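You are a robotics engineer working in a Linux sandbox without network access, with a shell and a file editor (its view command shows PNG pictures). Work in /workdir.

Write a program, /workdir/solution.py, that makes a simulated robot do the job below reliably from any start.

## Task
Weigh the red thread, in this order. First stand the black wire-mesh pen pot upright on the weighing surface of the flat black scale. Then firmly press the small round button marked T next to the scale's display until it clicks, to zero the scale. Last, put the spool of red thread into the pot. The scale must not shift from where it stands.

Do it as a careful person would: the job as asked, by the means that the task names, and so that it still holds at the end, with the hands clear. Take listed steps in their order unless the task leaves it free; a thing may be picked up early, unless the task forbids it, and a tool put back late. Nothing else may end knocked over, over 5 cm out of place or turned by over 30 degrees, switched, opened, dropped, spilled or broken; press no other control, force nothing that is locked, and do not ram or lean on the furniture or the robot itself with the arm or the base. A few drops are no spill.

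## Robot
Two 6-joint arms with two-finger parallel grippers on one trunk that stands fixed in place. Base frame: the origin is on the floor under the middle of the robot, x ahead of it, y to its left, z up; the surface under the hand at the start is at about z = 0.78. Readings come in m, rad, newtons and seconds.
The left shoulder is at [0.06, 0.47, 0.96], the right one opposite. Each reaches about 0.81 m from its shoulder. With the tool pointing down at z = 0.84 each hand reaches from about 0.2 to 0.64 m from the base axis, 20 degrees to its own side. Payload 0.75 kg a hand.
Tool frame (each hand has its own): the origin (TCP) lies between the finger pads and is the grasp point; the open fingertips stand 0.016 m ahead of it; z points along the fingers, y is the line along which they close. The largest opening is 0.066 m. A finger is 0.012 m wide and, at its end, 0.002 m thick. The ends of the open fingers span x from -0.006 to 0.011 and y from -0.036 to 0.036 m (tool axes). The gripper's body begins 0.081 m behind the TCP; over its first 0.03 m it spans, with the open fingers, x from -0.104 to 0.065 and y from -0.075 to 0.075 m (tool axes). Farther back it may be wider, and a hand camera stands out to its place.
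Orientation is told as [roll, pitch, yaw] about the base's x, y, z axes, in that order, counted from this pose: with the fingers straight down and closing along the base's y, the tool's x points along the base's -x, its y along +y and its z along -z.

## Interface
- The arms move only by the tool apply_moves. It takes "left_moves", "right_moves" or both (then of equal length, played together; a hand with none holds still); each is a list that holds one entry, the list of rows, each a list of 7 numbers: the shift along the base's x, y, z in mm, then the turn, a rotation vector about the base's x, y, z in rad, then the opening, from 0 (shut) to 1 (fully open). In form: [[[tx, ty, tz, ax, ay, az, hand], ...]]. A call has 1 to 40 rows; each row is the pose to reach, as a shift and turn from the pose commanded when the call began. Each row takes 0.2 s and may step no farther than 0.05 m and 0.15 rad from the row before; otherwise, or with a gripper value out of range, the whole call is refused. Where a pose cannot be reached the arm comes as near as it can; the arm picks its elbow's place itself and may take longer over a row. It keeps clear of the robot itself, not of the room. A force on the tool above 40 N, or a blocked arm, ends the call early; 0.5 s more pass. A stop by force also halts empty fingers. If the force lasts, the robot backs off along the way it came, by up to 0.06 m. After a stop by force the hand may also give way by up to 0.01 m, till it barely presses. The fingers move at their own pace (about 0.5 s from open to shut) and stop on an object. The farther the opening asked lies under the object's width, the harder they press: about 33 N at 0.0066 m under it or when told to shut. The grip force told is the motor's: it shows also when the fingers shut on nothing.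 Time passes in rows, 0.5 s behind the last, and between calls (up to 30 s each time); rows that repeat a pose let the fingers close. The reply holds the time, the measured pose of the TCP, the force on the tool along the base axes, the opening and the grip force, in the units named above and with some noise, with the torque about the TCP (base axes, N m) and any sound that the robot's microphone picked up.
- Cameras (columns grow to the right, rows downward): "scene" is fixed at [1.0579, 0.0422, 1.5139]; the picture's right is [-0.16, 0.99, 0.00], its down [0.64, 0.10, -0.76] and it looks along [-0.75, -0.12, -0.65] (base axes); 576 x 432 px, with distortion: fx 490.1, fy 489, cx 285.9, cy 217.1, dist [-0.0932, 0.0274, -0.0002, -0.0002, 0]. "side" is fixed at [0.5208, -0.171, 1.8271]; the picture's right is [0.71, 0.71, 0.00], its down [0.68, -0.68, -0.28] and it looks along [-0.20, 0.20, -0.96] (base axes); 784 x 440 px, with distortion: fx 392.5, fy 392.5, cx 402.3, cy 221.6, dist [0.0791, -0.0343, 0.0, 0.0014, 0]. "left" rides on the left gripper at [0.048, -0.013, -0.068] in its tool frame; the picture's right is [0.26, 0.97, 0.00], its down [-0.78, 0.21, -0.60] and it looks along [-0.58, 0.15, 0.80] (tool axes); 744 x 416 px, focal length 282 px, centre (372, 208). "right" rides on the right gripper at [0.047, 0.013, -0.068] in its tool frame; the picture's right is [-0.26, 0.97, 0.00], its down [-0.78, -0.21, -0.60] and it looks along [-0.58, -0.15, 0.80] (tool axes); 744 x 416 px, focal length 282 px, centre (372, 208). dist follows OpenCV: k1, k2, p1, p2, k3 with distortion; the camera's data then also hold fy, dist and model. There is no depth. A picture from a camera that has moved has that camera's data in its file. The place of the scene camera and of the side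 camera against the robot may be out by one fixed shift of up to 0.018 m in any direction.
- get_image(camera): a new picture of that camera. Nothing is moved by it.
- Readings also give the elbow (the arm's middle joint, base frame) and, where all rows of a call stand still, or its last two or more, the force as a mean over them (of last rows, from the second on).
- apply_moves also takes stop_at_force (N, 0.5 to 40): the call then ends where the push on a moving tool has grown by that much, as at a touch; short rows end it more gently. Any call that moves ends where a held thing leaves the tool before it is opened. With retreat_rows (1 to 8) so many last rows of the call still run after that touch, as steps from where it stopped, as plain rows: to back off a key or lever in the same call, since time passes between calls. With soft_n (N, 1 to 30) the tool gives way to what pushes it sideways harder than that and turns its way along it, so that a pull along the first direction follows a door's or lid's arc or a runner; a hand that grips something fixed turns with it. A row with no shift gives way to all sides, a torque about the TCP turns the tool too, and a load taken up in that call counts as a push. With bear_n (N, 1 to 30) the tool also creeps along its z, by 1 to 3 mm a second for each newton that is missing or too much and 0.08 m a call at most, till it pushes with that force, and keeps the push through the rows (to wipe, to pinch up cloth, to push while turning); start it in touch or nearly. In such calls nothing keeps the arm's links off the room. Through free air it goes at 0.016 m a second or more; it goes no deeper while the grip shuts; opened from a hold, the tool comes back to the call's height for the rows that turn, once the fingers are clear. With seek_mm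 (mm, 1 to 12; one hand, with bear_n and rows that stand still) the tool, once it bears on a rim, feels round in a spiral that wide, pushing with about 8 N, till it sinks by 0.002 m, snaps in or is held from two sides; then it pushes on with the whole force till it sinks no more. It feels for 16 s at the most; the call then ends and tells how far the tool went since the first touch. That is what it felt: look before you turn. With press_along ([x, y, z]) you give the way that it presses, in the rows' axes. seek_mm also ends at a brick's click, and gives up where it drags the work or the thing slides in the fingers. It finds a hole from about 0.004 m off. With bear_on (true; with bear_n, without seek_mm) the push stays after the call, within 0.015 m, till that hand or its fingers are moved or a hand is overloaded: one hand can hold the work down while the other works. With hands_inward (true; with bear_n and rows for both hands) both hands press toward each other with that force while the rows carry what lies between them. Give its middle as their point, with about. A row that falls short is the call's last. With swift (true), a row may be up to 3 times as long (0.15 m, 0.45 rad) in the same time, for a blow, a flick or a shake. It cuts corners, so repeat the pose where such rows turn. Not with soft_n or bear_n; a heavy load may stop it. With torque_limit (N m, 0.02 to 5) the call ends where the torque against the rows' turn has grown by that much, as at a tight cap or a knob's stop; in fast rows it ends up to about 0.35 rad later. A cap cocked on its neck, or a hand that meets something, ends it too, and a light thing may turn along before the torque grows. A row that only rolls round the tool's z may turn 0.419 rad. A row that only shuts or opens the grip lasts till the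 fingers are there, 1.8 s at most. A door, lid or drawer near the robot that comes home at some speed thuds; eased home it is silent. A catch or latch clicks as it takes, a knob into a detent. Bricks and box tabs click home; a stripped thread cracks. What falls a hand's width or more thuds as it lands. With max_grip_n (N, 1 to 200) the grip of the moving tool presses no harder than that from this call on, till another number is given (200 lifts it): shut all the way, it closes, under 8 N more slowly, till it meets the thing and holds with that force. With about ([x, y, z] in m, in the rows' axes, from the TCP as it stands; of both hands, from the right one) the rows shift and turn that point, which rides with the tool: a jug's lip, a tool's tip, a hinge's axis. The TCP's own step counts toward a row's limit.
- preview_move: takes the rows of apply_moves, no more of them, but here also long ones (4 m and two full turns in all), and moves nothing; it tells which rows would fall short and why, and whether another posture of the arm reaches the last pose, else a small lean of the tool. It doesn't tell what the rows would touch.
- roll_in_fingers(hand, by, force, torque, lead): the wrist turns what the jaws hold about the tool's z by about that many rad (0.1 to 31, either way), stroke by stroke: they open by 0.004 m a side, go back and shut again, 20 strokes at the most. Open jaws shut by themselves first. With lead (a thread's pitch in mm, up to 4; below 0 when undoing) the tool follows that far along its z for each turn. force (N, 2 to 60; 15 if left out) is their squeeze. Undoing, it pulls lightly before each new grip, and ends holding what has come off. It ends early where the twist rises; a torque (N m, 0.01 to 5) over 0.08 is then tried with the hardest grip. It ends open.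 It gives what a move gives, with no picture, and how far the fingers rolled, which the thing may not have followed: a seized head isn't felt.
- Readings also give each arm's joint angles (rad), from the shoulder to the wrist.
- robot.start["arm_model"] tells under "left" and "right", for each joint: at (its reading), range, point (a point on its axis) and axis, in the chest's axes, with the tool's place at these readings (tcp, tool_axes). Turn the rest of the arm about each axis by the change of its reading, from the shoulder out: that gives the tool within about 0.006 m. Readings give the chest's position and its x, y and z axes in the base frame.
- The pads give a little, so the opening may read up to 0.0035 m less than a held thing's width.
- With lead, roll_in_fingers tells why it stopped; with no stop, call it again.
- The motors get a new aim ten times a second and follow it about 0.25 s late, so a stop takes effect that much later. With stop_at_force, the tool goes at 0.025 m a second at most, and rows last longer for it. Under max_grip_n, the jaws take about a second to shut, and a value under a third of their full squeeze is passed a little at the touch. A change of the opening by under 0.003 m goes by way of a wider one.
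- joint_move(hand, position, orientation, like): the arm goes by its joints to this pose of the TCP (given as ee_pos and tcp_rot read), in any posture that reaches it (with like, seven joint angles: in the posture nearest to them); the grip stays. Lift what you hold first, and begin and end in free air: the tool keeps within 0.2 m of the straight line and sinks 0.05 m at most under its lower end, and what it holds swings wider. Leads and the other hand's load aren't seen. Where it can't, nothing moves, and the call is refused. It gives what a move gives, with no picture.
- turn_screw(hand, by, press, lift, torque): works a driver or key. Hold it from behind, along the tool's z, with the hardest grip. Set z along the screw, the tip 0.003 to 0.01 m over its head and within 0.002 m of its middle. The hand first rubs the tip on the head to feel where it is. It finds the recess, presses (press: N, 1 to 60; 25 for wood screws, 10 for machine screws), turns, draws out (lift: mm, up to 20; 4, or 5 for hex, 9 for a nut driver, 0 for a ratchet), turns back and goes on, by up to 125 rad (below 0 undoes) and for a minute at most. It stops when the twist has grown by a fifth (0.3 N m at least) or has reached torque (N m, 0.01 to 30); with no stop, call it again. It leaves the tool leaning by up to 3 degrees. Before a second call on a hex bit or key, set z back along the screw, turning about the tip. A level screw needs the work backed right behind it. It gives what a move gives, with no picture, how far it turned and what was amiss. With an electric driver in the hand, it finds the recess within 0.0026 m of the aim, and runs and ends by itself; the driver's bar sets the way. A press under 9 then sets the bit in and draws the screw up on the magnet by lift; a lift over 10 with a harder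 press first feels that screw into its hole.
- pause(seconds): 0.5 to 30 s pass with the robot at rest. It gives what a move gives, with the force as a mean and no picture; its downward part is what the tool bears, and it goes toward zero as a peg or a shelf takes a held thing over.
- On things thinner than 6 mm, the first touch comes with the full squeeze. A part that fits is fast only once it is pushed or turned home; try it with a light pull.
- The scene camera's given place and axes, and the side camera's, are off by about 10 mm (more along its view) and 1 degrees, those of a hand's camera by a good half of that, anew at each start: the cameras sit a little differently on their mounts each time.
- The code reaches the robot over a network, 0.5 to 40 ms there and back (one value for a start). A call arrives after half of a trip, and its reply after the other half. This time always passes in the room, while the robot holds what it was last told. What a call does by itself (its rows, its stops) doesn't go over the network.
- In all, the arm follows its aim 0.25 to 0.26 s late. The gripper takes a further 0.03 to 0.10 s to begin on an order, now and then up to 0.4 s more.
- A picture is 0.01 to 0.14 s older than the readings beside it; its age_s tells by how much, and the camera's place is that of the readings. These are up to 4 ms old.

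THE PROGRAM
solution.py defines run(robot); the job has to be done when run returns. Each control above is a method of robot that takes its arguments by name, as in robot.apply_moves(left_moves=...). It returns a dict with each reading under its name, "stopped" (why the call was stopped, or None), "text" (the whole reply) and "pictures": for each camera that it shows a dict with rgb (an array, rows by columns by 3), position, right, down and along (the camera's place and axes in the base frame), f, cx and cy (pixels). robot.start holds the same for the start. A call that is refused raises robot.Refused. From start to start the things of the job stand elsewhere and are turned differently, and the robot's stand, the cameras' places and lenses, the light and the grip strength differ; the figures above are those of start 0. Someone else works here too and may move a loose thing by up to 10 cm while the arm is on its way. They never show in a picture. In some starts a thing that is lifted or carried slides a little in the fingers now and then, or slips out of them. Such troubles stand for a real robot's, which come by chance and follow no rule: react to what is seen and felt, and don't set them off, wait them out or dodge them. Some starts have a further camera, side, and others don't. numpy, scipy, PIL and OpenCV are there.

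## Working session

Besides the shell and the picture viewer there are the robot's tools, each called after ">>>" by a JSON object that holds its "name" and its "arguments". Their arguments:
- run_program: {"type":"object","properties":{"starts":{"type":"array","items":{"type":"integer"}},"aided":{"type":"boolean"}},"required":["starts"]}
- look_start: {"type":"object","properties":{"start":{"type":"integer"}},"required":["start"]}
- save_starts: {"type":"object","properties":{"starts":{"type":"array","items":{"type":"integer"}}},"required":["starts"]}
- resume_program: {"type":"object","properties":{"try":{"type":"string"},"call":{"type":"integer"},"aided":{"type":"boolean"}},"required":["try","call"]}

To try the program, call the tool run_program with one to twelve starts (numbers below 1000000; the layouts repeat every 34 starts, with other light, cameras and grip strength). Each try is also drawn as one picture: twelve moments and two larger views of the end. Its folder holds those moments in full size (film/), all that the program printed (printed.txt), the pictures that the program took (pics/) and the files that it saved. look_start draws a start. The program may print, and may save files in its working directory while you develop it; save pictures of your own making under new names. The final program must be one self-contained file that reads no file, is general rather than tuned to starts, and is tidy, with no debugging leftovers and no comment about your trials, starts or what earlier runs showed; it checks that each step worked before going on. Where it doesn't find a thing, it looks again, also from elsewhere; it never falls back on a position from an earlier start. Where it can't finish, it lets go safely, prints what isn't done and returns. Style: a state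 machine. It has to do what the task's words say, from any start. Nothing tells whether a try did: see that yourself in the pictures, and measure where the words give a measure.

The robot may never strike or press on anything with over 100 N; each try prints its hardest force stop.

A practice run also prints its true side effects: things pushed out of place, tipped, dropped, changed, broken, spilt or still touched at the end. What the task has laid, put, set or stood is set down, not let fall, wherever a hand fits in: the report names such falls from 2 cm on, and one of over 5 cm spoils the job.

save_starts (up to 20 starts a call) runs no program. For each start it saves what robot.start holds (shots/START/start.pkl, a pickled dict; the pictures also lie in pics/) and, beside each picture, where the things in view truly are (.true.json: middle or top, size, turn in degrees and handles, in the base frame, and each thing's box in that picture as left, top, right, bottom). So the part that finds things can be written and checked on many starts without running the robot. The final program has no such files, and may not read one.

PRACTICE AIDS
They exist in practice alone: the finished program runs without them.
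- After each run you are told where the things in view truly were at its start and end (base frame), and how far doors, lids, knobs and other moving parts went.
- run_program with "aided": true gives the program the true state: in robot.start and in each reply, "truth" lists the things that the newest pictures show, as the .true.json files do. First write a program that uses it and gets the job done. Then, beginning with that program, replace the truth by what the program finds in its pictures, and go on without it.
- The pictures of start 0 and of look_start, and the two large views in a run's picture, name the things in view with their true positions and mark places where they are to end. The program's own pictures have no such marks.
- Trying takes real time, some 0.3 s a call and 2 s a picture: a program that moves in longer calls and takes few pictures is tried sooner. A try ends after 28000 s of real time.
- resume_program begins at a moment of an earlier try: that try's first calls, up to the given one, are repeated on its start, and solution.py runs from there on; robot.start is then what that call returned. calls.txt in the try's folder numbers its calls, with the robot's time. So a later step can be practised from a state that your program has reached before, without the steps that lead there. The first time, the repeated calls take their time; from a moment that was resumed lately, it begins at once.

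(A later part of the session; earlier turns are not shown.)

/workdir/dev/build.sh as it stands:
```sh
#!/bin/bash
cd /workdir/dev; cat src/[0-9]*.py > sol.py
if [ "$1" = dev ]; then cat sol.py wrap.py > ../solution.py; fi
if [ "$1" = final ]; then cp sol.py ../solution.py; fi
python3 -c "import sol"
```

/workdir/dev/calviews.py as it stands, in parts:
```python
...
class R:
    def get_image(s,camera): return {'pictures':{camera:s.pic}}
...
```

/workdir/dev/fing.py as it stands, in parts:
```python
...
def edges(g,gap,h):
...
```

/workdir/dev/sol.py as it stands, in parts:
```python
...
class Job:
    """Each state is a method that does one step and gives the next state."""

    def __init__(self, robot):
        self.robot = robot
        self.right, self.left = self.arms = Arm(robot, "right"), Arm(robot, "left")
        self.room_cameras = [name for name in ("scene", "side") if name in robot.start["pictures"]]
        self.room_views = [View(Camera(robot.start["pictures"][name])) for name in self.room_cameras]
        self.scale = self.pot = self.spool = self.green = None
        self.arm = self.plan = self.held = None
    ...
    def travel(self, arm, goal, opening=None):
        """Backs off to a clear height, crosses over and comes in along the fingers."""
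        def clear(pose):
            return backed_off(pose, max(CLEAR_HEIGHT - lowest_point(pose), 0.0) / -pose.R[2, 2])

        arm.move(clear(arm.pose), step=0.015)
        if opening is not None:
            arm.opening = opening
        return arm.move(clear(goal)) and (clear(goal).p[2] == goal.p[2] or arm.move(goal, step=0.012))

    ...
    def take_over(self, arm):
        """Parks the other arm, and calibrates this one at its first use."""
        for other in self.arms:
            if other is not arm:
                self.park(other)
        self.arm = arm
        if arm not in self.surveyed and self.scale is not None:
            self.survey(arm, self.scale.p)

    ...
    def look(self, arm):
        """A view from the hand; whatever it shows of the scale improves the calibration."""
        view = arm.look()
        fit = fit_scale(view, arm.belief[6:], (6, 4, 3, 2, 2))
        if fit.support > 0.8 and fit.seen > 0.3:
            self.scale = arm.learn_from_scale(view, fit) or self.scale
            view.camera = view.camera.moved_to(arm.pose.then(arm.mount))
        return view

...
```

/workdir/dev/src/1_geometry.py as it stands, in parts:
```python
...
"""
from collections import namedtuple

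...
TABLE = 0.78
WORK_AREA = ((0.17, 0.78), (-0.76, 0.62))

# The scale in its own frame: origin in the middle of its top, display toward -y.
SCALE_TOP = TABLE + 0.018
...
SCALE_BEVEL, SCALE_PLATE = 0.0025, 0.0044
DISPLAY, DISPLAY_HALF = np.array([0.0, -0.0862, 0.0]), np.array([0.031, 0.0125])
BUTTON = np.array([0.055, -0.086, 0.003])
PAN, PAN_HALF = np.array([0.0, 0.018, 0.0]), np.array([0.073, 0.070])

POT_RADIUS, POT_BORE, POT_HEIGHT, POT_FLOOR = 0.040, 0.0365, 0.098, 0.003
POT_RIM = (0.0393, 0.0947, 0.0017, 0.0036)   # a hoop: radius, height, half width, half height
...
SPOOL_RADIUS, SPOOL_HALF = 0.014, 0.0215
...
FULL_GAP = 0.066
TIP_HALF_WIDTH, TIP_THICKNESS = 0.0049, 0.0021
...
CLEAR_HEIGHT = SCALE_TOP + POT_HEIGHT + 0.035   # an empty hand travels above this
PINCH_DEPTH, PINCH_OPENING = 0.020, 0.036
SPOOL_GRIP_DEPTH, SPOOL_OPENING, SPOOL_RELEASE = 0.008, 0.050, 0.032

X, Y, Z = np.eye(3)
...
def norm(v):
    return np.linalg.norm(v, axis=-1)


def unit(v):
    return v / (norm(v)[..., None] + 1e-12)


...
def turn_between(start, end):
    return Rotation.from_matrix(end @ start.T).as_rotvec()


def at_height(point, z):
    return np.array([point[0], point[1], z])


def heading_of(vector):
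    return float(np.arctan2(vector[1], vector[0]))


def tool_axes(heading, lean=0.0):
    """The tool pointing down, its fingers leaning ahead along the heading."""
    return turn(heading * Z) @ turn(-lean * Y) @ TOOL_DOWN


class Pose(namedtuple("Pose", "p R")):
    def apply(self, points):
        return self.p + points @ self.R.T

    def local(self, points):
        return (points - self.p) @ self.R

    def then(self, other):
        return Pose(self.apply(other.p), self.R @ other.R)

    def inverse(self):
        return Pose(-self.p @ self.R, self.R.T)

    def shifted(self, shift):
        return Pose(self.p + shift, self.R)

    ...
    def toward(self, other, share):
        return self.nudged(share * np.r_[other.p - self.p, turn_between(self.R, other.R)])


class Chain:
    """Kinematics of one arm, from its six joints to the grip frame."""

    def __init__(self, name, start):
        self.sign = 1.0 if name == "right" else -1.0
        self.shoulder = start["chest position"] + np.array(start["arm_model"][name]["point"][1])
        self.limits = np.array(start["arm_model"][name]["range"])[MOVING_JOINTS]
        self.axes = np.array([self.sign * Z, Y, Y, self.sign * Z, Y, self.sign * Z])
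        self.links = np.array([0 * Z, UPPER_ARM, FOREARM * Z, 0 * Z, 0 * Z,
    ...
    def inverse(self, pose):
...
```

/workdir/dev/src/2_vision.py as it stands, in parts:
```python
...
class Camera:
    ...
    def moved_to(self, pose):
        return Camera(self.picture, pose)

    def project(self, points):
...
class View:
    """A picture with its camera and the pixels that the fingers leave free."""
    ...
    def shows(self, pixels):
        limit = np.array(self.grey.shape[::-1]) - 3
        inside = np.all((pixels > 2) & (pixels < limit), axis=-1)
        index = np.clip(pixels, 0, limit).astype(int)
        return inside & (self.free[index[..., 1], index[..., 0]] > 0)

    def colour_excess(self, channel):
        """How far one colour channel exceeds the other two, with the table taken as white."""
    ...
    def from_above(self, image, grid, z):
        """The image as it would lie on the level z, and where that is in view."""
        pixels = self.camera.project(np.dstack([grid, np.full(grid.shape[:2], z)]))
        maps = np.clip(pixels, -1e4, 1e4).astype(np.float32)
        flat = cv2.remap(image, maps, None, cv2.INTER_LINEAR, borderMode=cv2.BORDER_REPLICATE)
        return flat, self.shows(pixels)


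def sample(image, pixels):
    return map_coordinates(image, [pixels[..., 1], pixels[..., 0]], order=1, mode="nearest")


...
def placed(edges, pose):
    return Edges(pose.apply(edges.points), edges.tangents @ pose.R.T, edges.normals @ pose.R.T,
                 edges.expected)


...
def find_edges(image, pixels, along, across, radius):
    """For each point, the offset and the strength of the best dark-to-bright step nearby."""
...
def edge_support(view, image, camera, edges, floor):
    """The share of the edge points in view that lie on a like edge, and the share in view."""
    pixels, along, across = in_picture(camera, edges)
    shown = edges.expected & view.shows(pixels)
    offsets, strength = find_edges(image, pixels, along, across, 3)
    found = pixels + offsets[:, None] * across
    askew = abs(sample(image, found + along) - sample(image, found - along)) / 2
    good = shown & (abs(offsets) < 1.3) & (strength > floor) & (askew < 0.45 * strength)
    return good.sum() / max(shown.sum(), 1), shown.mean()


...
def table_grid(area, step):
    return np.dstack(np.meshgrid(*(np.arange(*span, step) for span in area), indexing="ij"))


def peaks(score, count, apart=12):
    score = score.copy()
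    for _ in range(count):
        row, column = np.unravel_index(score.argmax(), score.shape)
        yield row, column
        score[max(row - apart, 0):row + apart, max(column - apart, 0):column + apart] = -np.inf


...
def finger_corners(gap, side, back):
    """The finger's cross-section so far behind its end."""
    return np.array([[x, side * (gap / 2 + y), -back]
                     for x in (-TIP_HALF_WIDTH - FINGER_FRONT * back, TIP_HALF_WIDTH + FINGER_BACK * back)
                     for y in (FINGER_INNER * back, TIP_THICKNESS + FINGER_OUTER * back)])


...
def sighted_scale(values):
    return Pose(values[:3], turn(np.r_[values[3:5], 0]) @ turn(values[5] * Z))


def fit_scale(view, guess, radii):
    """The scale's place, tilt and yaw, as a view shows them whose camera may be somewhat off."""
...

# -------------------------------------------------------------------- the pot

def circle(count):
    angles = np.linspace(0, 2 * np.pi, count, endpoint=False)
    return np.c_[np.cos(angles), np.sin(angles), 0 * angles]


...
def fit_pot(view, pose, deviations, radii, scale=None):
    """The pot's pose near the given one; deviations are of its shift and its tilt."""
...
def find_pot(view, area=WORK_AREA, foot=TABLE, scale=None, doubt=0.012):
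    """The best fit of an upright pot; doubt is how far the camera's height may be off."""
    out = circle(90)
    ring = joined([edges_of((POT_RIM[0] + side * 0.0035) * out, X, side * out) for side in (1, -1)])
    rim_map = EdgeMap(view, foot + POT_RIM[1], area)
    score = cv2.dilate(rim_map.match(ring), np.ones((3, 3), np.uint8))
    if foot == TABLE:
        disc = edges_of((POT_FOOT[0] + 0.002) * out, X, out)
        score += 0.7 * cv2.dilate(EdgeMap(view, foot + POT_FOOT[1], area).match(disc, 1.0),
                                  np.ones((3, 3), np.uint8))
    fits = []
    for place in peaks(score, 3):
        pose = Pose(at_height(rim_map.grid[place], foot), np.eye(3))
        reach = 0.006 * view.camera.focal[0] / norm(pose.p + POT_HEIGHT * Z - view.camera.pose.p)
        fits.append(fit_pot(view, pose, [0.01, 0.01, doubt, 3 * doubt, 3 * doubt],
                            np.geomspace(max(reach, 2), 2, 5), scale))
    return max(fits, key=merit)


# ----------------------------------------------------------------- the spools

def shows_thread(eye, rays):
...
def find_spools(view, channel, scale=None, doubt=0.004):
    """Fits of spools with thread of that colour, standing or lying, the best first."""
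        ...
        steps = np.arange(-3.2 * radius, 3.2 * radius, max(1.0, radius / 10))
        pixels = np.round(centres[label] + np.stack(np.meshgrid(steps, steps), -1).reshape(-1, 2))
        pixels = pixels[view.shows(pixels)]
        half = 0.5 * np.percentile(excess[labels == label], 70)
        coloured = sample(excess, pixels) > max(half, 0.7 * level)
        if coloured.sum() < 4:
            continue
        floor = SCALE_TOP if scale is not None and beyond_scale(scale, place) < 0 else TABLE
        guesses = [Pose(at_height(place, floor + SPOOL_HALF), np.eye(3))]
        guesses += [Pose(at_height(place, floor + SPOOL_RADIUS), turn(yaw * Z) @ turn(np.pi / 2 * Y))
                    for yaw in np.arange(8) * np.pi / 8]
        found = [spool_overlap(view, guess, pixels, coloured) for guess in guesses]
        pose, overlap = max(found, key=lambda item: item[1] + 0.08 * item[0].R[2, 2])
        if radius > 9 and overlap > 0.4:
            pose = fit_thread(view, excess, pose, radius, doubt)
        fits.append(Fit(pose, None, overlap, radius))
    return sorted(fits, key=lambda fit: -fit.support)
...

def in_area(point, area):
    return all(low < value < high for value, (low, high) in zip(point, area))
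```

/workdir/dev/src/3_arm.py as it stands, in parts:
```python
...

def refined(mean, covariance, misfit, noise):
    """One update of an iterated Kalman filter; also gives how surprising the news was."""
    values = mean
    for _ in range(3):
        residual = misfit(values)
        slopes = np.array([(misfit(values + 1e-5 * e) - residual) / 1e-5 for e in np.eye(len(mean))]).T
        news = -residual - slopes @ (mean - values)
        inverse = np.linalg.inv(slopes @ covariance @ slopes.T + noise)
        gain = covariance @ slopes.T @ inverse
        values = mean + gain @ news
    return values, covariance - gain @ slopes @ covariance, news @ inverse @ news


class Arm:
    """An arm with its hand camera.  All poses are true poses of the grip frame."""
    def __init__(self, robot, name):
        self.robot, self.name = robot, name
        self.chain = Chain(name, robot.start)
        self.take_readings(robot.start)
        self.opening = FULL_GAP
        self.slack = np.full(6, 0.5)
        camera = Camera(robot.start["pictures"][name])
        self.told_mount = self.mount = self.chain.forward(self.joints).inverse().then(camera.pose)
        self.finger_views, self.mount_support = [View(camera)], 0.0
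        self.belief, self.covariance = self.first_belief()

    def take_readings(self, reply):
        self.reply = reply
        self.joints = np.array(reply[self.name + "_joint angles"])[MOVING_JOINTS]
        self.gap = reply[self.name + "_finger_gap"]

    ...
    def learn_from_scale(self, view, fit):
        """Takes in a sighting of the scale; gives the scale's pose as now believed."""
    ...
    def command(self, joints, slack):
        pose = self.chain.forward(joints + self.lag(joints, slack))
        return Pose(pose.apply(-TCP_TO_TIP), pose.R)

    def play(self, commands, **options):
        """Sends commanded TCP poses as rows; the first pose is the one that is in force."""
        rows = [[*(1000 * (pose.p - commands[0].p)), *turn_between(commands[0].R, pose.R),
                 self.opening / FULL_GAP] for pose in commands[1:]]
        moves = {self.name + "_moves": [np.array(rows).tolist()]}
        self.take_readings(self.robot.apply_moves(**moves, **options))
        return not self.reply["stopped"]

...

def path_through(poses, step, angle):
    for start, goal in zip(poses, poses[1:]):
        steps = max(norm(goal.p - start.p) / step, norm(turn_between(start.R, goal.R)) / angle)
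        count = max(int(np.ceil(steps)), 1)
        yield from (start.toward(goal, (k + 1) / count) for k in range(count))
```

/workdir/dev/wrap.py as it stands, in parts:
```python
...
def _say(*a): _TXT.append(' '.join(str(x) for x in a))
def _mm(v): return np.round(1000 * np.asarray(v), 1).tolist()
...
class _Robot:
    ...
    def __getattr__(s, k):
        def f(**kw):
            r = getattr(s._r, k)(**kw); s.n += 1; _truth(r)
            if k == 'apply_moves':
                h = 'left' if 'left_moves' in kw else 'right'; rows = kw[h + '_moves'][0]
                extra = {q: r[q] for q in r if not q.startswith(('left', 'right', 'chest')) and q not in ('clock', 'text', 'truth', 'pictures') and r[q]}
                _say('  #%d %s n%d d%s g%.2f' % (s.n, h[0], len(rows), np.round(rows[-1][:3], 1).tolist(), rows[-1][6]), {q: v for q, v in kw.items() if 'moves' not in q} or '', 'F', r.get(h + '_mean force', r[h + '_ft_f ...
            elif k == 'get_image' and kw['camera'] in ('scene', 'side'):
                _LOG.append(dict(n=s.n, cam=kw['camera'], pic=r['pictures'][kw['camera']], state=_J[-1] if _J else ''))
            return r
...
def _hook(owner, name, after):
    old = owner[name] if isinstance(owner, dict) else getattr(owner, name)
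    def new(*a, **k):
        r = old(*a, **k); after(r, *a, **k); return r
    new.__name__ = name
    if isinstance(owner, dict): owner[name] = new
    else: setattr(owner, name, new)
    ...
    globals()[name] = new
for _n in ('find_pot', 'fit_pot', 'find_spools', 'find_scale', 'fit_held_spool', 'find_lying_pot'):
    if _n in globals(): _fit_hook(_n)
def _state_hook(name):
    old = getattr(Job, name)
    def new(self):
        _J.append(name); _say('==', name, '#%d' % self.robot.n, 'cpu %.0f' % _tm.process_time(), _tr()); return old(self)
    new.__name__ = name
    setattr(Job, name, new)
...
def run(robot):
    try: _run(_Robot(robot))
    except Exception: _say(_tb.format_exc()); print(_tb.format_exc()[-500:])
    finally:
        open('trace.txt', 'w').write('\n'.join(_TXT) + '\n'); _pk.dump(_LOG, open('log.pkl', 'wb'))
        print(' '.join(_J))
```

View /workdir/runs/006_start16/film.png

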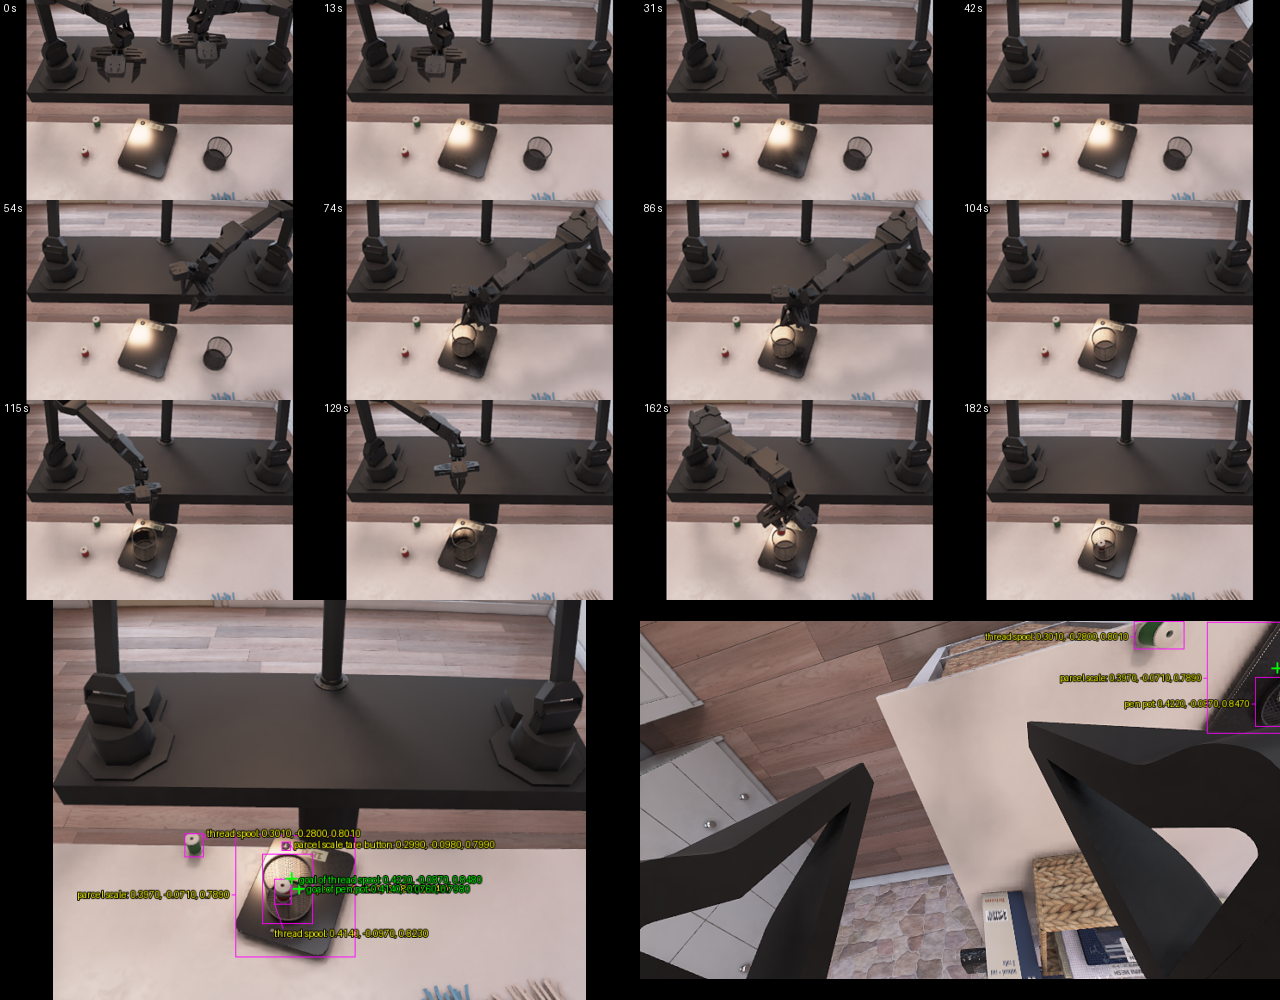

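```bash
cd /workdir/dev; python3 - <<'E'
p='src/1_geometry.py'; s=open(p).read()
s=s.replace("POT_RADIUS, POT_BORE, POT_HEIGHT, POT_FLOOR = 0.040, 0.0365, 0.098, 0.003","POT_RADIUS, POT_BORE, POT_HEIGHT, POT_FLOOR = 0.040, 0.036, 0.098, 0.003")
s=s.replace('''PINCH_DEPTH, PINCH_OPENING = 0.020, 0.036
SPOOL_GRIP_DEPTH, SPOOL_OPENING, SPOOL_RELEASE = 0.008, 0.050, 0.032
''','''PINCH_DEPTH, PINCH_OPENING = 0.030, 0.036
SPOOL_GRIP_DEPTH, SPOOL_OPENING, SPOOL_RELEASE = 0.016, 0.050, 0.031
''')
s=s.replace('''WORK_AREA = ((0.17, 0.78), (-0.76, 0.62))
''','''WORK_AREA = ((0.17, 0.78), (-0.76, 0.62))
STORAGE_LINE = 0.64   # tall things may be kept on the table beyond this x
''')
s=s.replace('''class Chain:''','''def upright(point):
    return Pose(np.asarray(point, float), np.eye(3))


class Chain:''')
open(p,'w').write(s)

p='src/2_vision.py'; s=open(p).read()
s=s.replace('''    offsets, strength = find_edges(image, pixels, along, across, 3)
''','''    slack = 1.0 + 0.0006 * camera.focal[0] / np.median(norm(edges.points - camera.pose.p))
    offsets, strength = find_edges(image, pixels, along, across, 2.3 * slack)
''')
s=s.replace("(abs(offsets) < 1.3)","(abs(offsets) < slack)")
s=s.replace('''def peaks(''','''def bare_table(view, grid):
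    """Which points of the grid show plain, bright table."""
    flat, shown = view.from_above(view.grey, grid, TABLE)
    slope = norm(np.dstack(np.gradient(cv2.GaussianBlur(flat, (0, 0), 0.7))))
    return shown & (slope < 0.04) & (flat > np.percentile(view.grey, 85) - 0.3)


def peaks(''')
s=s.replace('''# -------------------------------------------------------------------- the pot
''','''def shows_zero(view, scale):
    """Whether the display's text is as short as "0 g"; None where it can't be read."""
    grid = table_grid([(-half + 0.003, half - 0.003) for half in DISPLAY_HALF], 0.0005)
    pixels = view.camera.project(scale.apply(DISPLAY + np.dstack([grid, 0 * grid[..., 0] - SCALE_BEVEL])))
    if not view.shows(pixels).all():
        return None
    grey = sample(view.grey, pixels)
    ink = np.percentile(grey, 92, axis=1) - np.percentile(grey, 8, axis=1)
    if ink.max() < 0.15:
        return None
    written = grid[ink > 0.5 * ink.max(), 0, 0]
    return bool(np.ptp(written) < ZERO_WIDTH)


# -------------------------------------------------------------------- the pot
''')
s=s.replace("pose = Pose(at_height(rim_map.grid[place], foot), np.eye(3))","pose = upright(at_height(rim_map.grid[place], foot))")
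s=s.replace("guesses = [Pose(at_height(place, floor + SPOOL_HALF), np.eye(3))]","guesses = [upright(at_height(place, floor + SPOOL_HALF))]")
s=s.replace('''# ----------------------------------------------------------------- the spools
''','''def fit_held_pot(view, pose, scale):
    """The pot in the fingers, where it may have slid down and swung."""
    return max((fit_pot(view, pose.shifted(-slid * Z), [0.004] * 3 + [0.05] * 2, (14, 9, 6, 4, 3), scale)
                for slid in np.arange(0, 0.03, 0.004)), key=merit)


# ----------------------------------------------------------------- the spools
''')
s=s.replace('''def in_area(point, area):
    return all(low < value < high for value, (low, high) in zip(point, area))
''','''def shows_red_in(view, pot):
    """Whether red thread shows where a spool on the pot's floor would be."""
    inside = pot.apply(np.vstack([POT_BORE * circle(24) + z * Z for z in (0.0, 2 * SPOOL_HALF)]))
    region = np.zeros(view.grey.shape, np.uint8)
    cv2.fillConvexPoly(region, cv2.convexHull(np.int32(view.camera.project(inside))), 1)
    radius = SPOOL_RADIUS * view.camera.focal[0] / norm(pot.p - view.camera.pose.p)
    return (region * view.free * (view.colour_excess(0) > 0.18)).sum() > 0.3 * radius ** 2


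def in_area(point, area):
    return all(low < value < high for value, (low, high) in zip(point, area))


def around(point, half):
    return tuple((value - half, value + half) for value in point[:2])
''')
open(p,'w').write(s)
p='src/1_geometry.py'; s=open(p).read()
s=s.replace("BUTTON = np","ZERO_WIDTH = 0.035   # the display's text is no wider than this with one digit\nBUTTON = np")
open(p,'w').write(s)

p='src/3_arm.py'; s=open(p).read()
s=s.replace('''def refined(''','''class Stopped(Exception):
    """A move didn't get to its end."""


def refined(''',1)
i=s.index("    def play(self"); j=s.index("def path_through")
s=s[:i]+'''    def play(self, commands):
        """Sends commanded TCP poses as rows; the first pose is the one that is in force."""
        rows = [[*(1000 * (pose.p - commands[0].p)), *turn_between(commands[0].R, pose.R),
                 self.opening / FULL_GAP] for pose in commands[1:] + commands[-1:] * 2]
        reply = self.robot.apply_moves(**{self.name + "_moves": [np.array(rows).tolist()]})
        self.take_readings(reply)
        self.clicked |= "click" in reply.get("heard", "")
        if reply["stopped"]:
            self.slack = np.full(6, 0.5)
            raise Stopped(reply["stopped"])

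    def move(self, *goals, step=0.025):
        """Goes straight from goal to goal."""
        path = list(path_through([self.pose, *goals], step, 0.085))
        for first in range(0, len(path), 24):
            joints, commands = self.joints, [self.command(self.joints, self.slack)]
            for pose in path[first:first + 24]:
                previous, joints = joints, self.chain.inverse(pose) - self.belief[:6]
                self.slack = np.clip(self.slack + (joints - previous) / 0.004, 0, 1)
                commands.append(self.command(joints, self.slack))
            self.play([commands[0], *path_through(commands, 0.048, 0.14)][:39])

    def reach(self, goal, within=0.003, step=0.008):
        """Moves to the goal and corrects what is left over."""
        for _ in range(3):
            self.move(goal, step=step)
            if norm(self.pose.p - goal.p) < within:
                return
        if norm(self.pose.p - goal.p) > 0.008:
            raise Stopped("the hand is held back")

    def push_down(self):
        """One short step down; gives whether something held the hand back."""
        start = self.pose
        self.play([start, start.shifted(-0.002 * Z), start.shifted(-0.004 * Z)])
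        return start.p[2] - self.pose.p[2] < 0.0014

    def feel_down(self, steps):
        return any(self.push_down() for _ in range(steps))

    def grip(self, opening):
        self.opening = opening
        self.play([self.pose] * 4)


'''+s[j:]
s=s.replace("        self.opening = FULL_GAP\n","        self.opening, self.clicked = FULL_GAP, False\n")
open(p,'w').write(s)
E
cat > src/4_plan.py <<'E'


# -------------------------------------------------------------------- planning

Obstacle = namedtuple("Obstacle", "centre radius top")
Plan = namedtuple("Plan", "cost arm pose goal", defaults=(None, None, None))

HAND_BODY = np.array([[x, y, -0.0945] for x in np.linspace(-0.109, 0.060, 8)
                      for y in np.linspace(-0.075, 0.075, 7)]
                     + [[x, y, -0.072] for x in (0.04, 0.065) for y in (-0.03, 0.0, 0.03)])


def hand_points(gap):
    return np.vstack([finger_corners(gap, side, back) for side in (1, -1)
                      for back in np.arange(0, 0.08, 0.002)] + [HAND_BODY])


def spool_points(pose):
    return pose.apply(np.vstack([SPOOL_RADIUS * circle(16) + end * SPOOL_HALF * Z for end in (1, -1)]))


def pot_points(pose):
    return pose.apply(np.vstack([POT_RADIUS * circle(24) + z * Z for z in (0.0, POT_HEIGHT)]))


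def lowest_point(pose):
    return min(pose.p[2], pose.apply(HAND_BODY)[:, 2].min())


def clearance(points, obstacles):
    return min((np.maximum(norm(points[:, :2] - centre[:2]) - radius, points[:, 2] - top).min()
                for centre, radius, top in obstacles), default=1.0)


def penalty(value, harmless, limit):
    """0 on the harmless side, growing to 1 at the limit, without end beyond it."""
    share = max((value - harmless) / (limit - harmless), 0.0)
    return share ** 2 if share <= 1 else np.inf


def strain(arm, pose):
    """How awkward the pose is for the arm."""
    wrist, joints = arm.chain.wrist(pose), arm.chain.inverse(pose)
    room = np.minimum(joints - arm.chain.limits[:, 0], arm.chain.limits[:, 1] - joints).min()
    return (6 * penalty(norm(wrist), 0.48, 0.58) + 4 * penalty(norm(wrist[:2]), 0.25, 0.10)
            + 4 * penalty(joints[4], 0.7, 0.2) + 2 * penalty(room, 0.4, 0.1)
            + 0.3 * joints[3] ** 2 + 0.3 * joints[5] ** 2)


def overhang(pose):
    """The cost of the hand's body reaching in among the things at the back of the table."""
    return (max(pose.apply(HAND_BODY)[:, 0].max() - STORAGE_LINE, 0.0) / 0.015) ** 2


def stances(arm, point, leans, spins=range(-90, 91, 15)):
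    """Axes of the tool at a point: leaning by so many degrees, spun from the arm's own heading."""
    heading = heading_of(point - arm.chain.shoulder)
    return [tool_axes(heading + np.radians(spin), np.radians(lean)) for lean in leans for spin in spins]


def lean_of(axes):
    return float(np.arctan2(-axes[2, 0], -axes[2, 2]))


def backed_off(pose, distance):
    return pose.shifted(-distance * pose.R[:, 2])


def cheapest(plans):
    return min(plans, key=lambda plan: plan.cost, default=Plan(np.inf))


def plan_view(arm, point, distance, lean, spin=0):
    """A pose from which the hand camera has the point between the fingers."""
    sight = unit(0.0135 * X - arm.mount.p)
    wanted = stances(arm, point, [lean], [spin])[0]
    plans = []
    for axes in stances(arm, point, range(-20, 56, 5), range(-60, 61, 15)):
        pose = Pose(point - axes @ (arm.mount.p + distance * sight), axes)
        pose = pose.shifted(max(CLEAR_HEIGHT - lowest_point(pose), 0.0) * Z)
        cost = strain(arm, pose) + overhang(pose) + 6 * norm(turn_between(wanted, axes)) ** 2
        plans.append(Plan(cost, arm, pose))
    return cheapest(plans)


def pinch_pose(arm, foot, axes):
    """The fingers on the pot's wall, on the side from which their camera sees into the pot.

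    Leaning fingers go less deep and farther round, so that the inner one fits the curved wall.
    """
    lean = lean_of(axes)
    depth = min(PINCH_DEPTH, 0.02 / max(np.tan(lean), 0.1))
    ahead = (0.3 + 0.6 * lean) * depth * np.tan(lean)
    aside = arm.chain.sign * np.sqrt(((POT_RADIUS + POT_BORE) / 2) ** 2 - ahead ** 2)
    across = axes[:, 1]
    return Pose(foot + (POT_HEIGHT - depth) * Z + aside * across + ahead * np.cross(across, Z), axes)


def plan_pinch(arm, foot, lean):
    poses = (pinch_pose(arm, foot, axes) for axes in stances(arm, foot, [lean], range(-50, 51, 10)))
    return cheapest(Plan(strain(arm, pose.shifted(0.025 * Z)), arm, pose, foot) for pose in poses)


def plan_carry(arm, start, goals):
    """Where to pinch the pot at the start, and where to stand it: goals are (place, cost)."""
    plans = []
    for lean in range(5, 46, 5):
        pick = plan_pinch(arm, start, lean)
        if pick.cost < np.inf:
            cost, goal = min(((plan_pinch(arm, place, lean).cost + extra, place) for place, extra in goals),
                             key=lambda item: item[0])
            plans.append(Plan(pick.cost + cost + 10 * penalty(lean, 15, 45), arm, pick.pose, goal))
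    return cheapest(plans)


def plan_press(arm, button, obstacles):
    """The shut fingers with their lowest corner on the button."""
    hand, plans = hand_points(0.0), []
    for axes in stances(arm, button, range(0, 41, 5)):
        lean = lean_of(axes)
        pose = Pose(button - axes[:, 0] * TIP_HALF_WIDTH * min(lean / 0.25, 0.8), axes)
        room = clearance(pose.apply(hand), obstacles)
        plans.append(Plan(strain(arm, pose) + 8 * penalty(room, 0.04, 0.005) + 4 * lean ** 2, arm, pose))
    return cheapest(plans)


def spool_grasps(arm, spool):
    """Poses and their costs: on the upper end of a standing spool, or across a lying one."""
    if spool.R[2, 2] > 0.5:
        for axes in stances(arm, spool.p, range(5, 46, 5)):
            yield Pose(spool.p + (SPOOL_HALF - SPOOL_GRIP_DEPTH) * Z, axes), 10 * (lean_of(axes) - 0.25) ** 2
        return
    for along in (spool.R[:, 2], -spool.R[:, 2]):
        for lean in np.radians(np.arange(-10, 41, 5)):
            pose = Pose(spool.p - 0.006 * along - 0.004 * Z, tool_axes(heading_of(along), lean))
            yield pose, 10 * (lean - 0.6) ** 2


def plan_spool_grasp(arm, spool, obstacles):
    hand, plans = hand_points(SPOOL_OPENING), []
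    for pose, cost in spool_grasps(arm, spool):
        room = min(clearance(backed_off(pose, back).apply(hand), obstacles) for back in (0.0, 0.025, 0.05))
        plans.append(Plan(cost + strain(arm, pose) + overhang(pose) + 8 * penalty(room, 0.03, 0.002),
                          arm, pose))
    return cheapest(plans)


def plan_insertion(arm, foot, held):
    """The pose that takes the spool (held: its pose in the grip frame) deepest into the pot."""
    hand, plans = hand_points(SPOOL_RELEASE), []
    for axes in stances(arm, foot, range(0, 41, 4), range(-30, 31, 15)):
        spool = spool_points(held) @ axes.T
        points = np.vstack([hand @ axes.T, spool])
        for depth in np.arange(0.06, 0.0, -0.001):
            centre, radius = cv2.minEnclosingCircle(np.float32(points[points[:, 2] < depth, :2]))
            if radius < POT_BORE - 0.002:
                pose = Pose(foot + np.r_[np.negative(centre), POT_HEIGHT - depth], axes)
                fall = POT_HEIGHT - POT_FLOOR - depth + spool[:, 2].min()
                plans.append(Plan(strain(arm, pose.shifted(0.02 * Z)) + fall / 0.002, arm, pose))
                break
    return cheapest(plans)
E
cat > src/5_job.py <<'E'


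# --------------------------------------------------------------------- the job

class Job:
    """Each state is a method that does one step and gives the next state."""

    MOST_VISITS = 9
    GRID_STEP = 0.004

    def __init__(self, robot):
        self.robot = robot
        self.right, self.left = self.arms = Arm(robot, "right"), Arm(robot, "left")
        self.room = {name: View(Camera(picture)) for name, picture in robot.start["pictures"].items()
                     if name in ("scene", "side")}
        self.grid = table_grid(WORK_AREA, self.GRID_STEP)
        self.bare = np.zeros(self.grid.shape[:2], bool)
        self.scale = self.pot = self.spool = self.green = None
        self.arm, self.plan, self.load, self.held = self.right, None, None, None
        self.calibrated = set()
        self.to_do = ["stand the pot on the scale", "zero the scale", "put the red thread into the pot"]
        self.steps_done = 0

    def run(self):
        state, visits = self.find_scale, Counter()
        while state:
            visits[state] += 1
            if visits[state] > self.MOST_VISITS:
                state = self.give_up
            try:
                state = state()
            except (Stopped, self.robot.Refused):
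                state = None if visits[self.give_up] > 2 else self.recover
        if self.steps_done < len(self.to_do):
            print("Not done:", "; ".join(self.to_do[self.steps_done:]))

    # Moving about

    def travel(self, arm, goal, opening):
        """Backs off to a clear height, crosses over and comes in along the fingers."""
        def clear(pose):
            return backed_off(pose, max(CLEAR_HEIGHT - lowest_point(pose), 0.0) / -pose.R[2, 2])

        if lowest_point(arm.pose) < CLEAR_HEIGHT - 0.005:
            arm.move(clear(arm.pose), step=0.015)
        arm.opening = opening
        arm.move(clear(goal))
        if lowest_point(goal) < CLEAR_HEIGHT - 0.001:
            arm.move(goal, step=0.012)

    def park(self, arm):
        rest = Pose(np.array([0.26, -0.54 * arm.chain.sign, 1.06]), tool_axes(0.0))
        if norm(arm.pose.p - rest.p) > 0.03:
            self.travel(arm, rest, FULL_GAP)

    def take_over(self, arm):
        """Parks the other arm, and calibrates this one at its first use."""
        self.park(self.left if arm is self.right else self.right)
        self.arm = arm
        if self.scale and arm not in self.calibrated:
            self.survey_scale(arm, self.scale.p)

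    def set_down(self, touching, opening):
        """Lowers the load till it rests, lets go and backs off."""
        self.arm.move(touching.shifted(0.008 * Z), step=0.006)
        self.arm.feel_down(8)
        self.arm.grip(opening)
        self.load = None
        self.arm.move(backed_off(self.arm.pose, 0.06), step=0.008)

    # Looking

    def look(self, arm):
        """A view from the hand; whatever it shows of the scale improves the calibration."""
        view = arm.look()
        if arm in self.calibrated:
            fit = fit_scale(view, arm.belief[6:], (6, 4, 3, 2, 2))
            self.learn(arm, view, fit)
            self.bare |= bare_table(view, self.grid)
        return view

    def learn(self, arm, view, fit):
        scale = fit.support > 0.8 and fit.seen > 0.3 and arm.learn_from_scale(view, fit)
        if scale:
            self.scale = scale
            view.camera = view.camera.moved_to(arm.pose.then(arm.mount))
        return bool(scale)

    def look_at(self, arm, point, distance, lean, spin=0):
        plan = plan_view(arm, point, distance, lean, spin)
        if plan.cost < np.inf:
            self.travel(arm, plan.pose, FULL_GAP)
        return self.look(arm)

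    def survey_scale(self, arm, place):
        """Looks at the scale from several sides; gives whether it is there."""
        self.calibrated.discard(arm)
        self.look_at(arm, place - 0.14 * arm.chain.sign * Y, 0.40, 20)
        sightings = 0
        for distance, lean, spin in ((0.36, 20, 0), (0.30, 30, 25), (0.30, 10, -25), (0.34, 40, -15)):
            view = self.look_at(arm, place, distance, lean, spin)
            if self.learn(arm, view, find_scale(view, around(place, 0.16))):
                place, sightings = self.scale.p, sightings + 1
                self.bare |= bare_table(view, self.grid)
            if sightings == 3:
                break
        if sightings >= 2:
            self.calibrated.add(arm)
        return sightings >= 2

    def places_to_search(self, last_seen, detect):
        """Where it was last seen, where the room's cameras show it, then the whole table."""
        def hints():
            fits = [fit for view in self.room.values() for fit in detect(view)]
            return [fit.values.p for fit in sorted(fits, key=lambda fit: -fit.support)[:3]]

        yield from [last_seen.p] if last_seen else hints()[:1]
        for arm in self.arms:
            self.park(arm)
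        self.room = {name: View(Camera(self.robot.get_image(camera=name)["pictures"][name]))
                     for name in self.room}
        yield from hints()
        yield from (np.array([x, y, TABLE]) for x in (0.38, 0.56) for y in (-0.5, -0.3, -0.1, 0.1, 0.3))

    def arm_nearest(self, point):
        """The arm in use, unless the other is much better placed."""
        return min(self.arms, key=lambda arm: norm(point - arm.chain.shoulder) - 0.2 * (arm is self.arm))

    def pot_in(self, view, area):
        """The standing pot, on the table or on the scale, if the view shows it."""
        fit = max((find_pot(view, area, foot, self.scale, 0.004) for foot in (TABLE, SCALE_TOP)), key=merit)
        if fit.support > 0.65 and fit.seen > 0.22:
            return upright(fit.values.apply(POT_HEIGHT * Z) - POT_HEIGHT * Z)
        return None

    def spool_in(self, view):
        """The red spool, if the view shows it; notes the green one on the way."""
        red, green = ([fit.values for fit in find_spools(view, channel, self.scale) if fit.support > 0.6]
                      for channel in (0, 1))
        self.green = green[0] if green else self.green
        return red[0] if red else None

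    def obstacles(self):
        things = ((self.pot, POT_RADIUS, POT_HEIGHT), (self.green, SPOOL_RADIUS, SPOOL_HALF))
        return [Obstacle(pose.p, radius, pose.p[2] + height) for pose, radius, height in things if pose]

    def on_pan(self, pot):
        return bool(np.all(abs(self.scale.local(pot.p) - PAN)[:2] < PAN_HALF - POT_RADIUS - 0.002))

    # The pot's route

    def pan_goals(self, arm):
        """The pan's middle, or a little nearer to an arm that would have to stretch."""
        pan = self.scale.apply(PAN)
        ways = [unit(at_height(each.chain.shoulder, SCALE_TOP) - pan) for each in (arm, self.right)]
        places = [pan + 0.015 * way for way in (0 * Z, *ways, unit(sum(ways)))]
        return [(place, 50 * norm(place - pan) + 100 * max(norm(place - self.right.chain.shoulder) - 0.6, 0))
                for place in places]

    def handover_places(self):
        """Bare places on the table, those first that both arms reach best."""
        room = cv2.distanceTransform(np.uint8(self.bare), cv2.DIST_L2, 3) * self.GRID_STEP
        places = np.array([at_height(point, TABLE) for point in self.grid[room > POT_RADIUS + 0.015]])
        places = [place for place in places
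                  if place[0] > self.scale.p[0] - 0.14 and norm(place - self.pot.p) > 0.03]
        return sorted(places, key=lambda p: max(norm(p - arm.chain.shoulder) for arm in self.arms))

    def plan_route(self):
        """The next carry: straight to the pan, or to a place where the other arm takes over."""
        plans = [plan_carry(arm, self.pot.p, self.pan_goals(arm)) for arm in self.arms]
        for place in self.handover_places()[:1]:
            for first, second in (self.arms, self.arms[::-1]):
                leg = plan_carry(first, self.pot.p, [(place, 0.0)])
                rest = plan_carry(second, place, self.pan_goals(second))
                plans.append(leg._replace(cost=leg.cost + rest.cost + 8))
        return cheapest(plans)

    # States

    def find_scale(self):
        def detect(view):
            fit = find_scale(view)
            return [fit._replace(values=sighted_scale(fit.values))]

        self.take_over(self.right)
        for place in self.places_to_search(None, detect):
            if self.survey_scale(self.right, at_height(place, SCALE_TOP)):
                return self.find_pot
        return self.give_up

    def find_pot(self):
        for place in self.places_to_search(self.pot, lambda view: [find_pot(view, scale=self.scale)]):
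            self.take_over(self.arm_nearest(place))
            for distance, lean, spin in ((0.28, 25, 0), (0.34, 10, 25)):
                view = self.look_at(self.arm, at_height(place, TABLE + 0.06), distance, lean, spin)
                pot = self.pot_in(view, around(place, 0.18))
                if pot:
                    self.pot = pot
                    self.steps_done = max(self.steps_done, 1) if self.on_pan(pot) else 0
                    return (self.approach_pot, self.zero_scale, self.find_spool)[self.steps_done]
        return self.give_up

    def approach_pot(self):
        self.plan = self.plan_route()
        if self.plan.cost == np.inf:
            return self.give_up
        self.take_over(self.plan.arm)
        self.travel(self.arm, backed_off(self.plan.pose, 0.075), PINCH_OPENING)
        pot = self.pot_in(self.look(self.arm), around(self.pot.p, 0.15))
        if pot is None:
            return self.find_pot
        moved, self.pot = norm(pot.p - self.pot.p), pot
        return self.approach_pot if moved > 0.02 else self.grasp_pot

    def grasp_pot(self):
        arm = self.arm
        for distance in (0.045, 0.0):
            arm.reach(backed_off(pinch_pose(arm, self.pot.p, self.plan.pose.R), distance))
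            fit = fit_pot(self.look(arm), self.pot, [0.003] * 3 + [0.03] * 2, (10, 6, 4, 3, 3), self.scale)
            if fit.support < 0.5:
                return self.find_pot
            self.pot = upright(fit.values.apply(POT_HEIGHT * Z) - POT_HEIGHT * Z)
        arm.grip(0.0)
        if arm.gap < 0.001:
            return self.recover
        self.load, self.held = "pot", arm.pose.inverse().then(self.pot)
        return self.carry_pot

    def pot_over(self, place, height):
        """The hand's pose that has the held pot over the place, its lowest point at that height."""
        lean = round(np.degrees(lean_of(self.plan.pose.R)))
        arm = self.arm
        axes = plan_pinch(arm, self.plan.goal, lean).pose.R
        way = norm(self.plan.goal[:2] - self.pot.p[:2]) + 1e-6
        share = min(norm(place[:2] - self.pot.p[:2]) / way, 1.0)
        axes = Pose(0 * Z, self.plan.pose.R).toward(Pose(0 * Z, axes), share).R
        pot = Pose(0 * Z, axes).then(self.held)
        return Pose(at_height(place, height) - at_height(pot.p, pot_points(pot)[:, 2].min()), axes)

    def carry_pot(self):
        """Low over the table, in short legs; after each, sees how the pot hangs in the fingers."""
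        arm, goal = self.arm, self.plan.goal
        start = arm.pose.then(self.held).p
        height = max(goal[2], self.pot.p[2]) + 0.022
        legs = int(np.ceil(norm(goal[:2] - start[:2]) / 0.09))
        for place in np.linspace(start, goal, legs + 1):
            arm.move(self.pot_over(place, height), step=0.015)
            if arm.gap < 0.001:
                return self.recover
            fit = fit_held_pot(self.look(arm), arm.pose.then(self.held), self.scale)
            if fit.support > 0.55 and fit.seen > 0.2:
                self.held = arm.pose.inverse().then(fit.values)
        return self.stand_pot

    def stand_pot(self):
        goal = self.plan.goal
        touching = self.pot_over(goal, goal[2])
        self.arm.move(touching.shifted(0.018 * Z), step=0.008)
        self.set_down(touching, PINCH_OPENING)
        self.pot = upright(goal)
        self.take_over(self.right if goal[2] == SCALE_TOP or self.arm is self.left else self.left)
        return self.find_pot

    def zero_scale(self):
        self.take_over(self.right)
        arm = self.arm
        plan = plan_press(arm, self.scale.apply(BUTTON), self.obstacles())
        if plan.cost == np.inf:
            return self.give_up
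        on_scale = self.scale.inverse().then(plan.pose)
        self.travel(arm, backed_off(plan.pose, 0.05), FULL_GAP)
        self.look(arm)
        arm.grip(0.0)
        arm.reach(self.scale.then(on_scale).shifted(0.018 * Z))
        self.look(arm)
        arm.reach(self.scale.then(on_scale).shifted(0.008 * Z), step=0.005)
        arm.clicked = False
        arm.feel_down(6)
        for _ in range(3):
            arm.push_down()
            if arm.clicked:
                break
        arm.move(self.scale.then(on_scale).shifted(0.025 * Z), step=0.008)
        zero = shows_zero(self.look(arm), self.scale)
        if zero is None:
            zero = shows_zero(self.look_at(arm, self.scale.apply(DISPLAY), 0.22, 10), self.scale)
        if not arm.clicked or zero is False:
            return self.find_pot
        self.steps_done = 2
        return self.find_spool

    def find_spool(self):
        for place in self.places_to_search(self.spool, lambda view: find_spools(view, 0, self.scale)):
            self.take_over(self.arm_nearest(place))
            for distance, lean, spin in ((0.28, 25, 0), (0.34, 10, -25)):
                spool = self.spool_in(self.look_at(self.arm, at_height(place, TABLE), distance, lean, spin))
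                if spool:
                    self.spool = spool
                    return self.approach_spool
        return self.give_up

    def approach_spool(self):
        self.plan = plan_spool_grasp(self.right, self.spool, self.obstacles())
        if self.plan.cost == np.inf:
            return self.give_up
        self.take_over(self.plan.arm)
        self.travel(self.arm, backed_off(self.plan.pose, 0.06), SPOOL_OPENING)
        spool = self.spool_in(self.look(self.arm))
        if spool is None:
            return self.find_spool
        moved, self.spool = norm(spool.p - self.spool.p), spool
        return self.approach_spool if moved > 0.01 else self.grasp_spool

    def grasp_spool(self):
        arm = self.arm
        grasp = plan_spool_grasp(arm, self.spool, self.obstacles()).pose
        for distance in (0.028, 0.0):
            arm.reach(backed_off(grasp, distance), within=0.0025, step=0.006)
            spool = self.spool_in(self.look(arm))
            if spool is None or norm(spool.p - self.spool.p) > 0.007:
                return self.find_spool
            grasp, self.spool = grasp.shifted(spool.p - self.spool.p), spool
        arm.grip(0.0)
        if not 0.02 < arm.gap < 0.032:
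            return self.recover
        held = arm.pose.inverse().then(self.spool)
        self.load, self.held = "spool", Pose(held.p * [1, 0, 1], held.R)
        return self.carry_spool

    def carry_spool(self):
        """Up to the rim's height beside the pot, where the camera sees the pot once more."""
        arm = self.arm
        self.plan = plan_insertion(arm, self.pot.p, self.held)
        if self.plan.cost == np.inf:
            return self.give_up
        over = Pose(at_height(self.plan.pose.p, self.pot.p[2] + POT_HEIGHT + 0.055), self.plan.pose.R)
        beside = over.shifted(-0.08 * np.cross(over.R[:, 1], Z))
        arm.move(Pose(at_height(arm.pose.p, over.p[2]), arm.pose.R), beside, step=0.015)
        if arm.gap < 0.02:
            return self.recover
        pot = self.pot_in(self.look(arm), around(self.pot.p, 0.12))
        if pot:
            self.pot = upright(at_height(pot.p, SCALE_TOP))
        return self.put_spool_in

    def put_spool_in(self):
        arm = self.arm
        deep = plan_insertion(arm, self.pot.p, self.held).pose
        over = Pose(at_height(deep.p, self.pot.p[2] + POT_HEIGHT + 0.055), deep.R)
        arm.move(over, step=0.015)
        arm.reach(deep.shifted(0.02 * Z))
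        arm.reach(deep, step=0.005)
        self.look(arm)
        arm.grip(SPOOL_RELEASE)
        self.load = None
        arm.move(over, step=0.008)
        return self.check_result

    def check_result(self):
        for distance, lean, spin in ((0.24, 15, 0), (0.24, 30, -30), (0.26, 0, 30)):
            view = self.look_at(self.arm, self.pot.p + 0.04 * Z, distance, lean, spin)
            pot = self.pot_in(view, around(self.pot.p, 0.06))
            if pot and self.on_pan(pot) and shows_red_in(view, pot):
                self.steps_done = 3
                return self.finish
        self.spool = None
        return self.find_pot

    def recover(self):
        """After a stop: goes on if the load is still in the fingers, else looks for it."""
        arm = self.arm
        if self.load and arm.gap > 0.001:
            return self.carry_pot if self.load == "pot" else self.carry_spool
        if self.load:
            setattr(self, self.load, arm.pose.then(self.held))
        self.load = None
        arm.grip(max(arm.opening, PINCH_OPENING))
        return self.find_scale if not self.scale else self.find_spool if self.steps_done == 2 else self.find_pot

    def give_up(self):
        return self.finish

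    def finish(self):
        for arm in self.arms:
            self.park(arm)
        return None


def run(robot):
    Job(robot).run()
E
sed -i 's/^from collections import namedtuple/from collections import Counter, namedtuple/' src/1_geometry.py
python3 - <<'E'
p='/workdir/dev/wrap.py'; s=open(p).read()
s=s.replace("'clock', 'text', 'truth', 'pictures') and r[q]}","'clock', 'text', 'truth', 'pictures', 'stops so far') and not q.startswith('stopped in') and r[q]}")
s=s.replace("'fit_held_spool', 'find_lying_pot'","'fit_held_pot', 'find_lying_pot'")
s=s.replace("def _state_hook","for _n in ('shows_zero', 'shows_red_in'): _hook(globals(), _n, lambda r, *a, _n=_n: _say('  ', _n, r))\n_hook(Job, 'plan_route', lambda r, job: _say('   route', r.arm and r.arm.name, '%.1f' % r.cost, r.pose and round(np.degrees(lean_of(r.pose.R))), r.pose and _mm(r.goal)))\ndef _state_hook")
s=s.replace("print(' '.join(_J))","print(' '.join(''.join(w[:2] for w in j.split('_')) if '_' in j else j for j in _J))")
open(p,'w').write(s)
E
./build.sh dev
```

```text
(no output)
```

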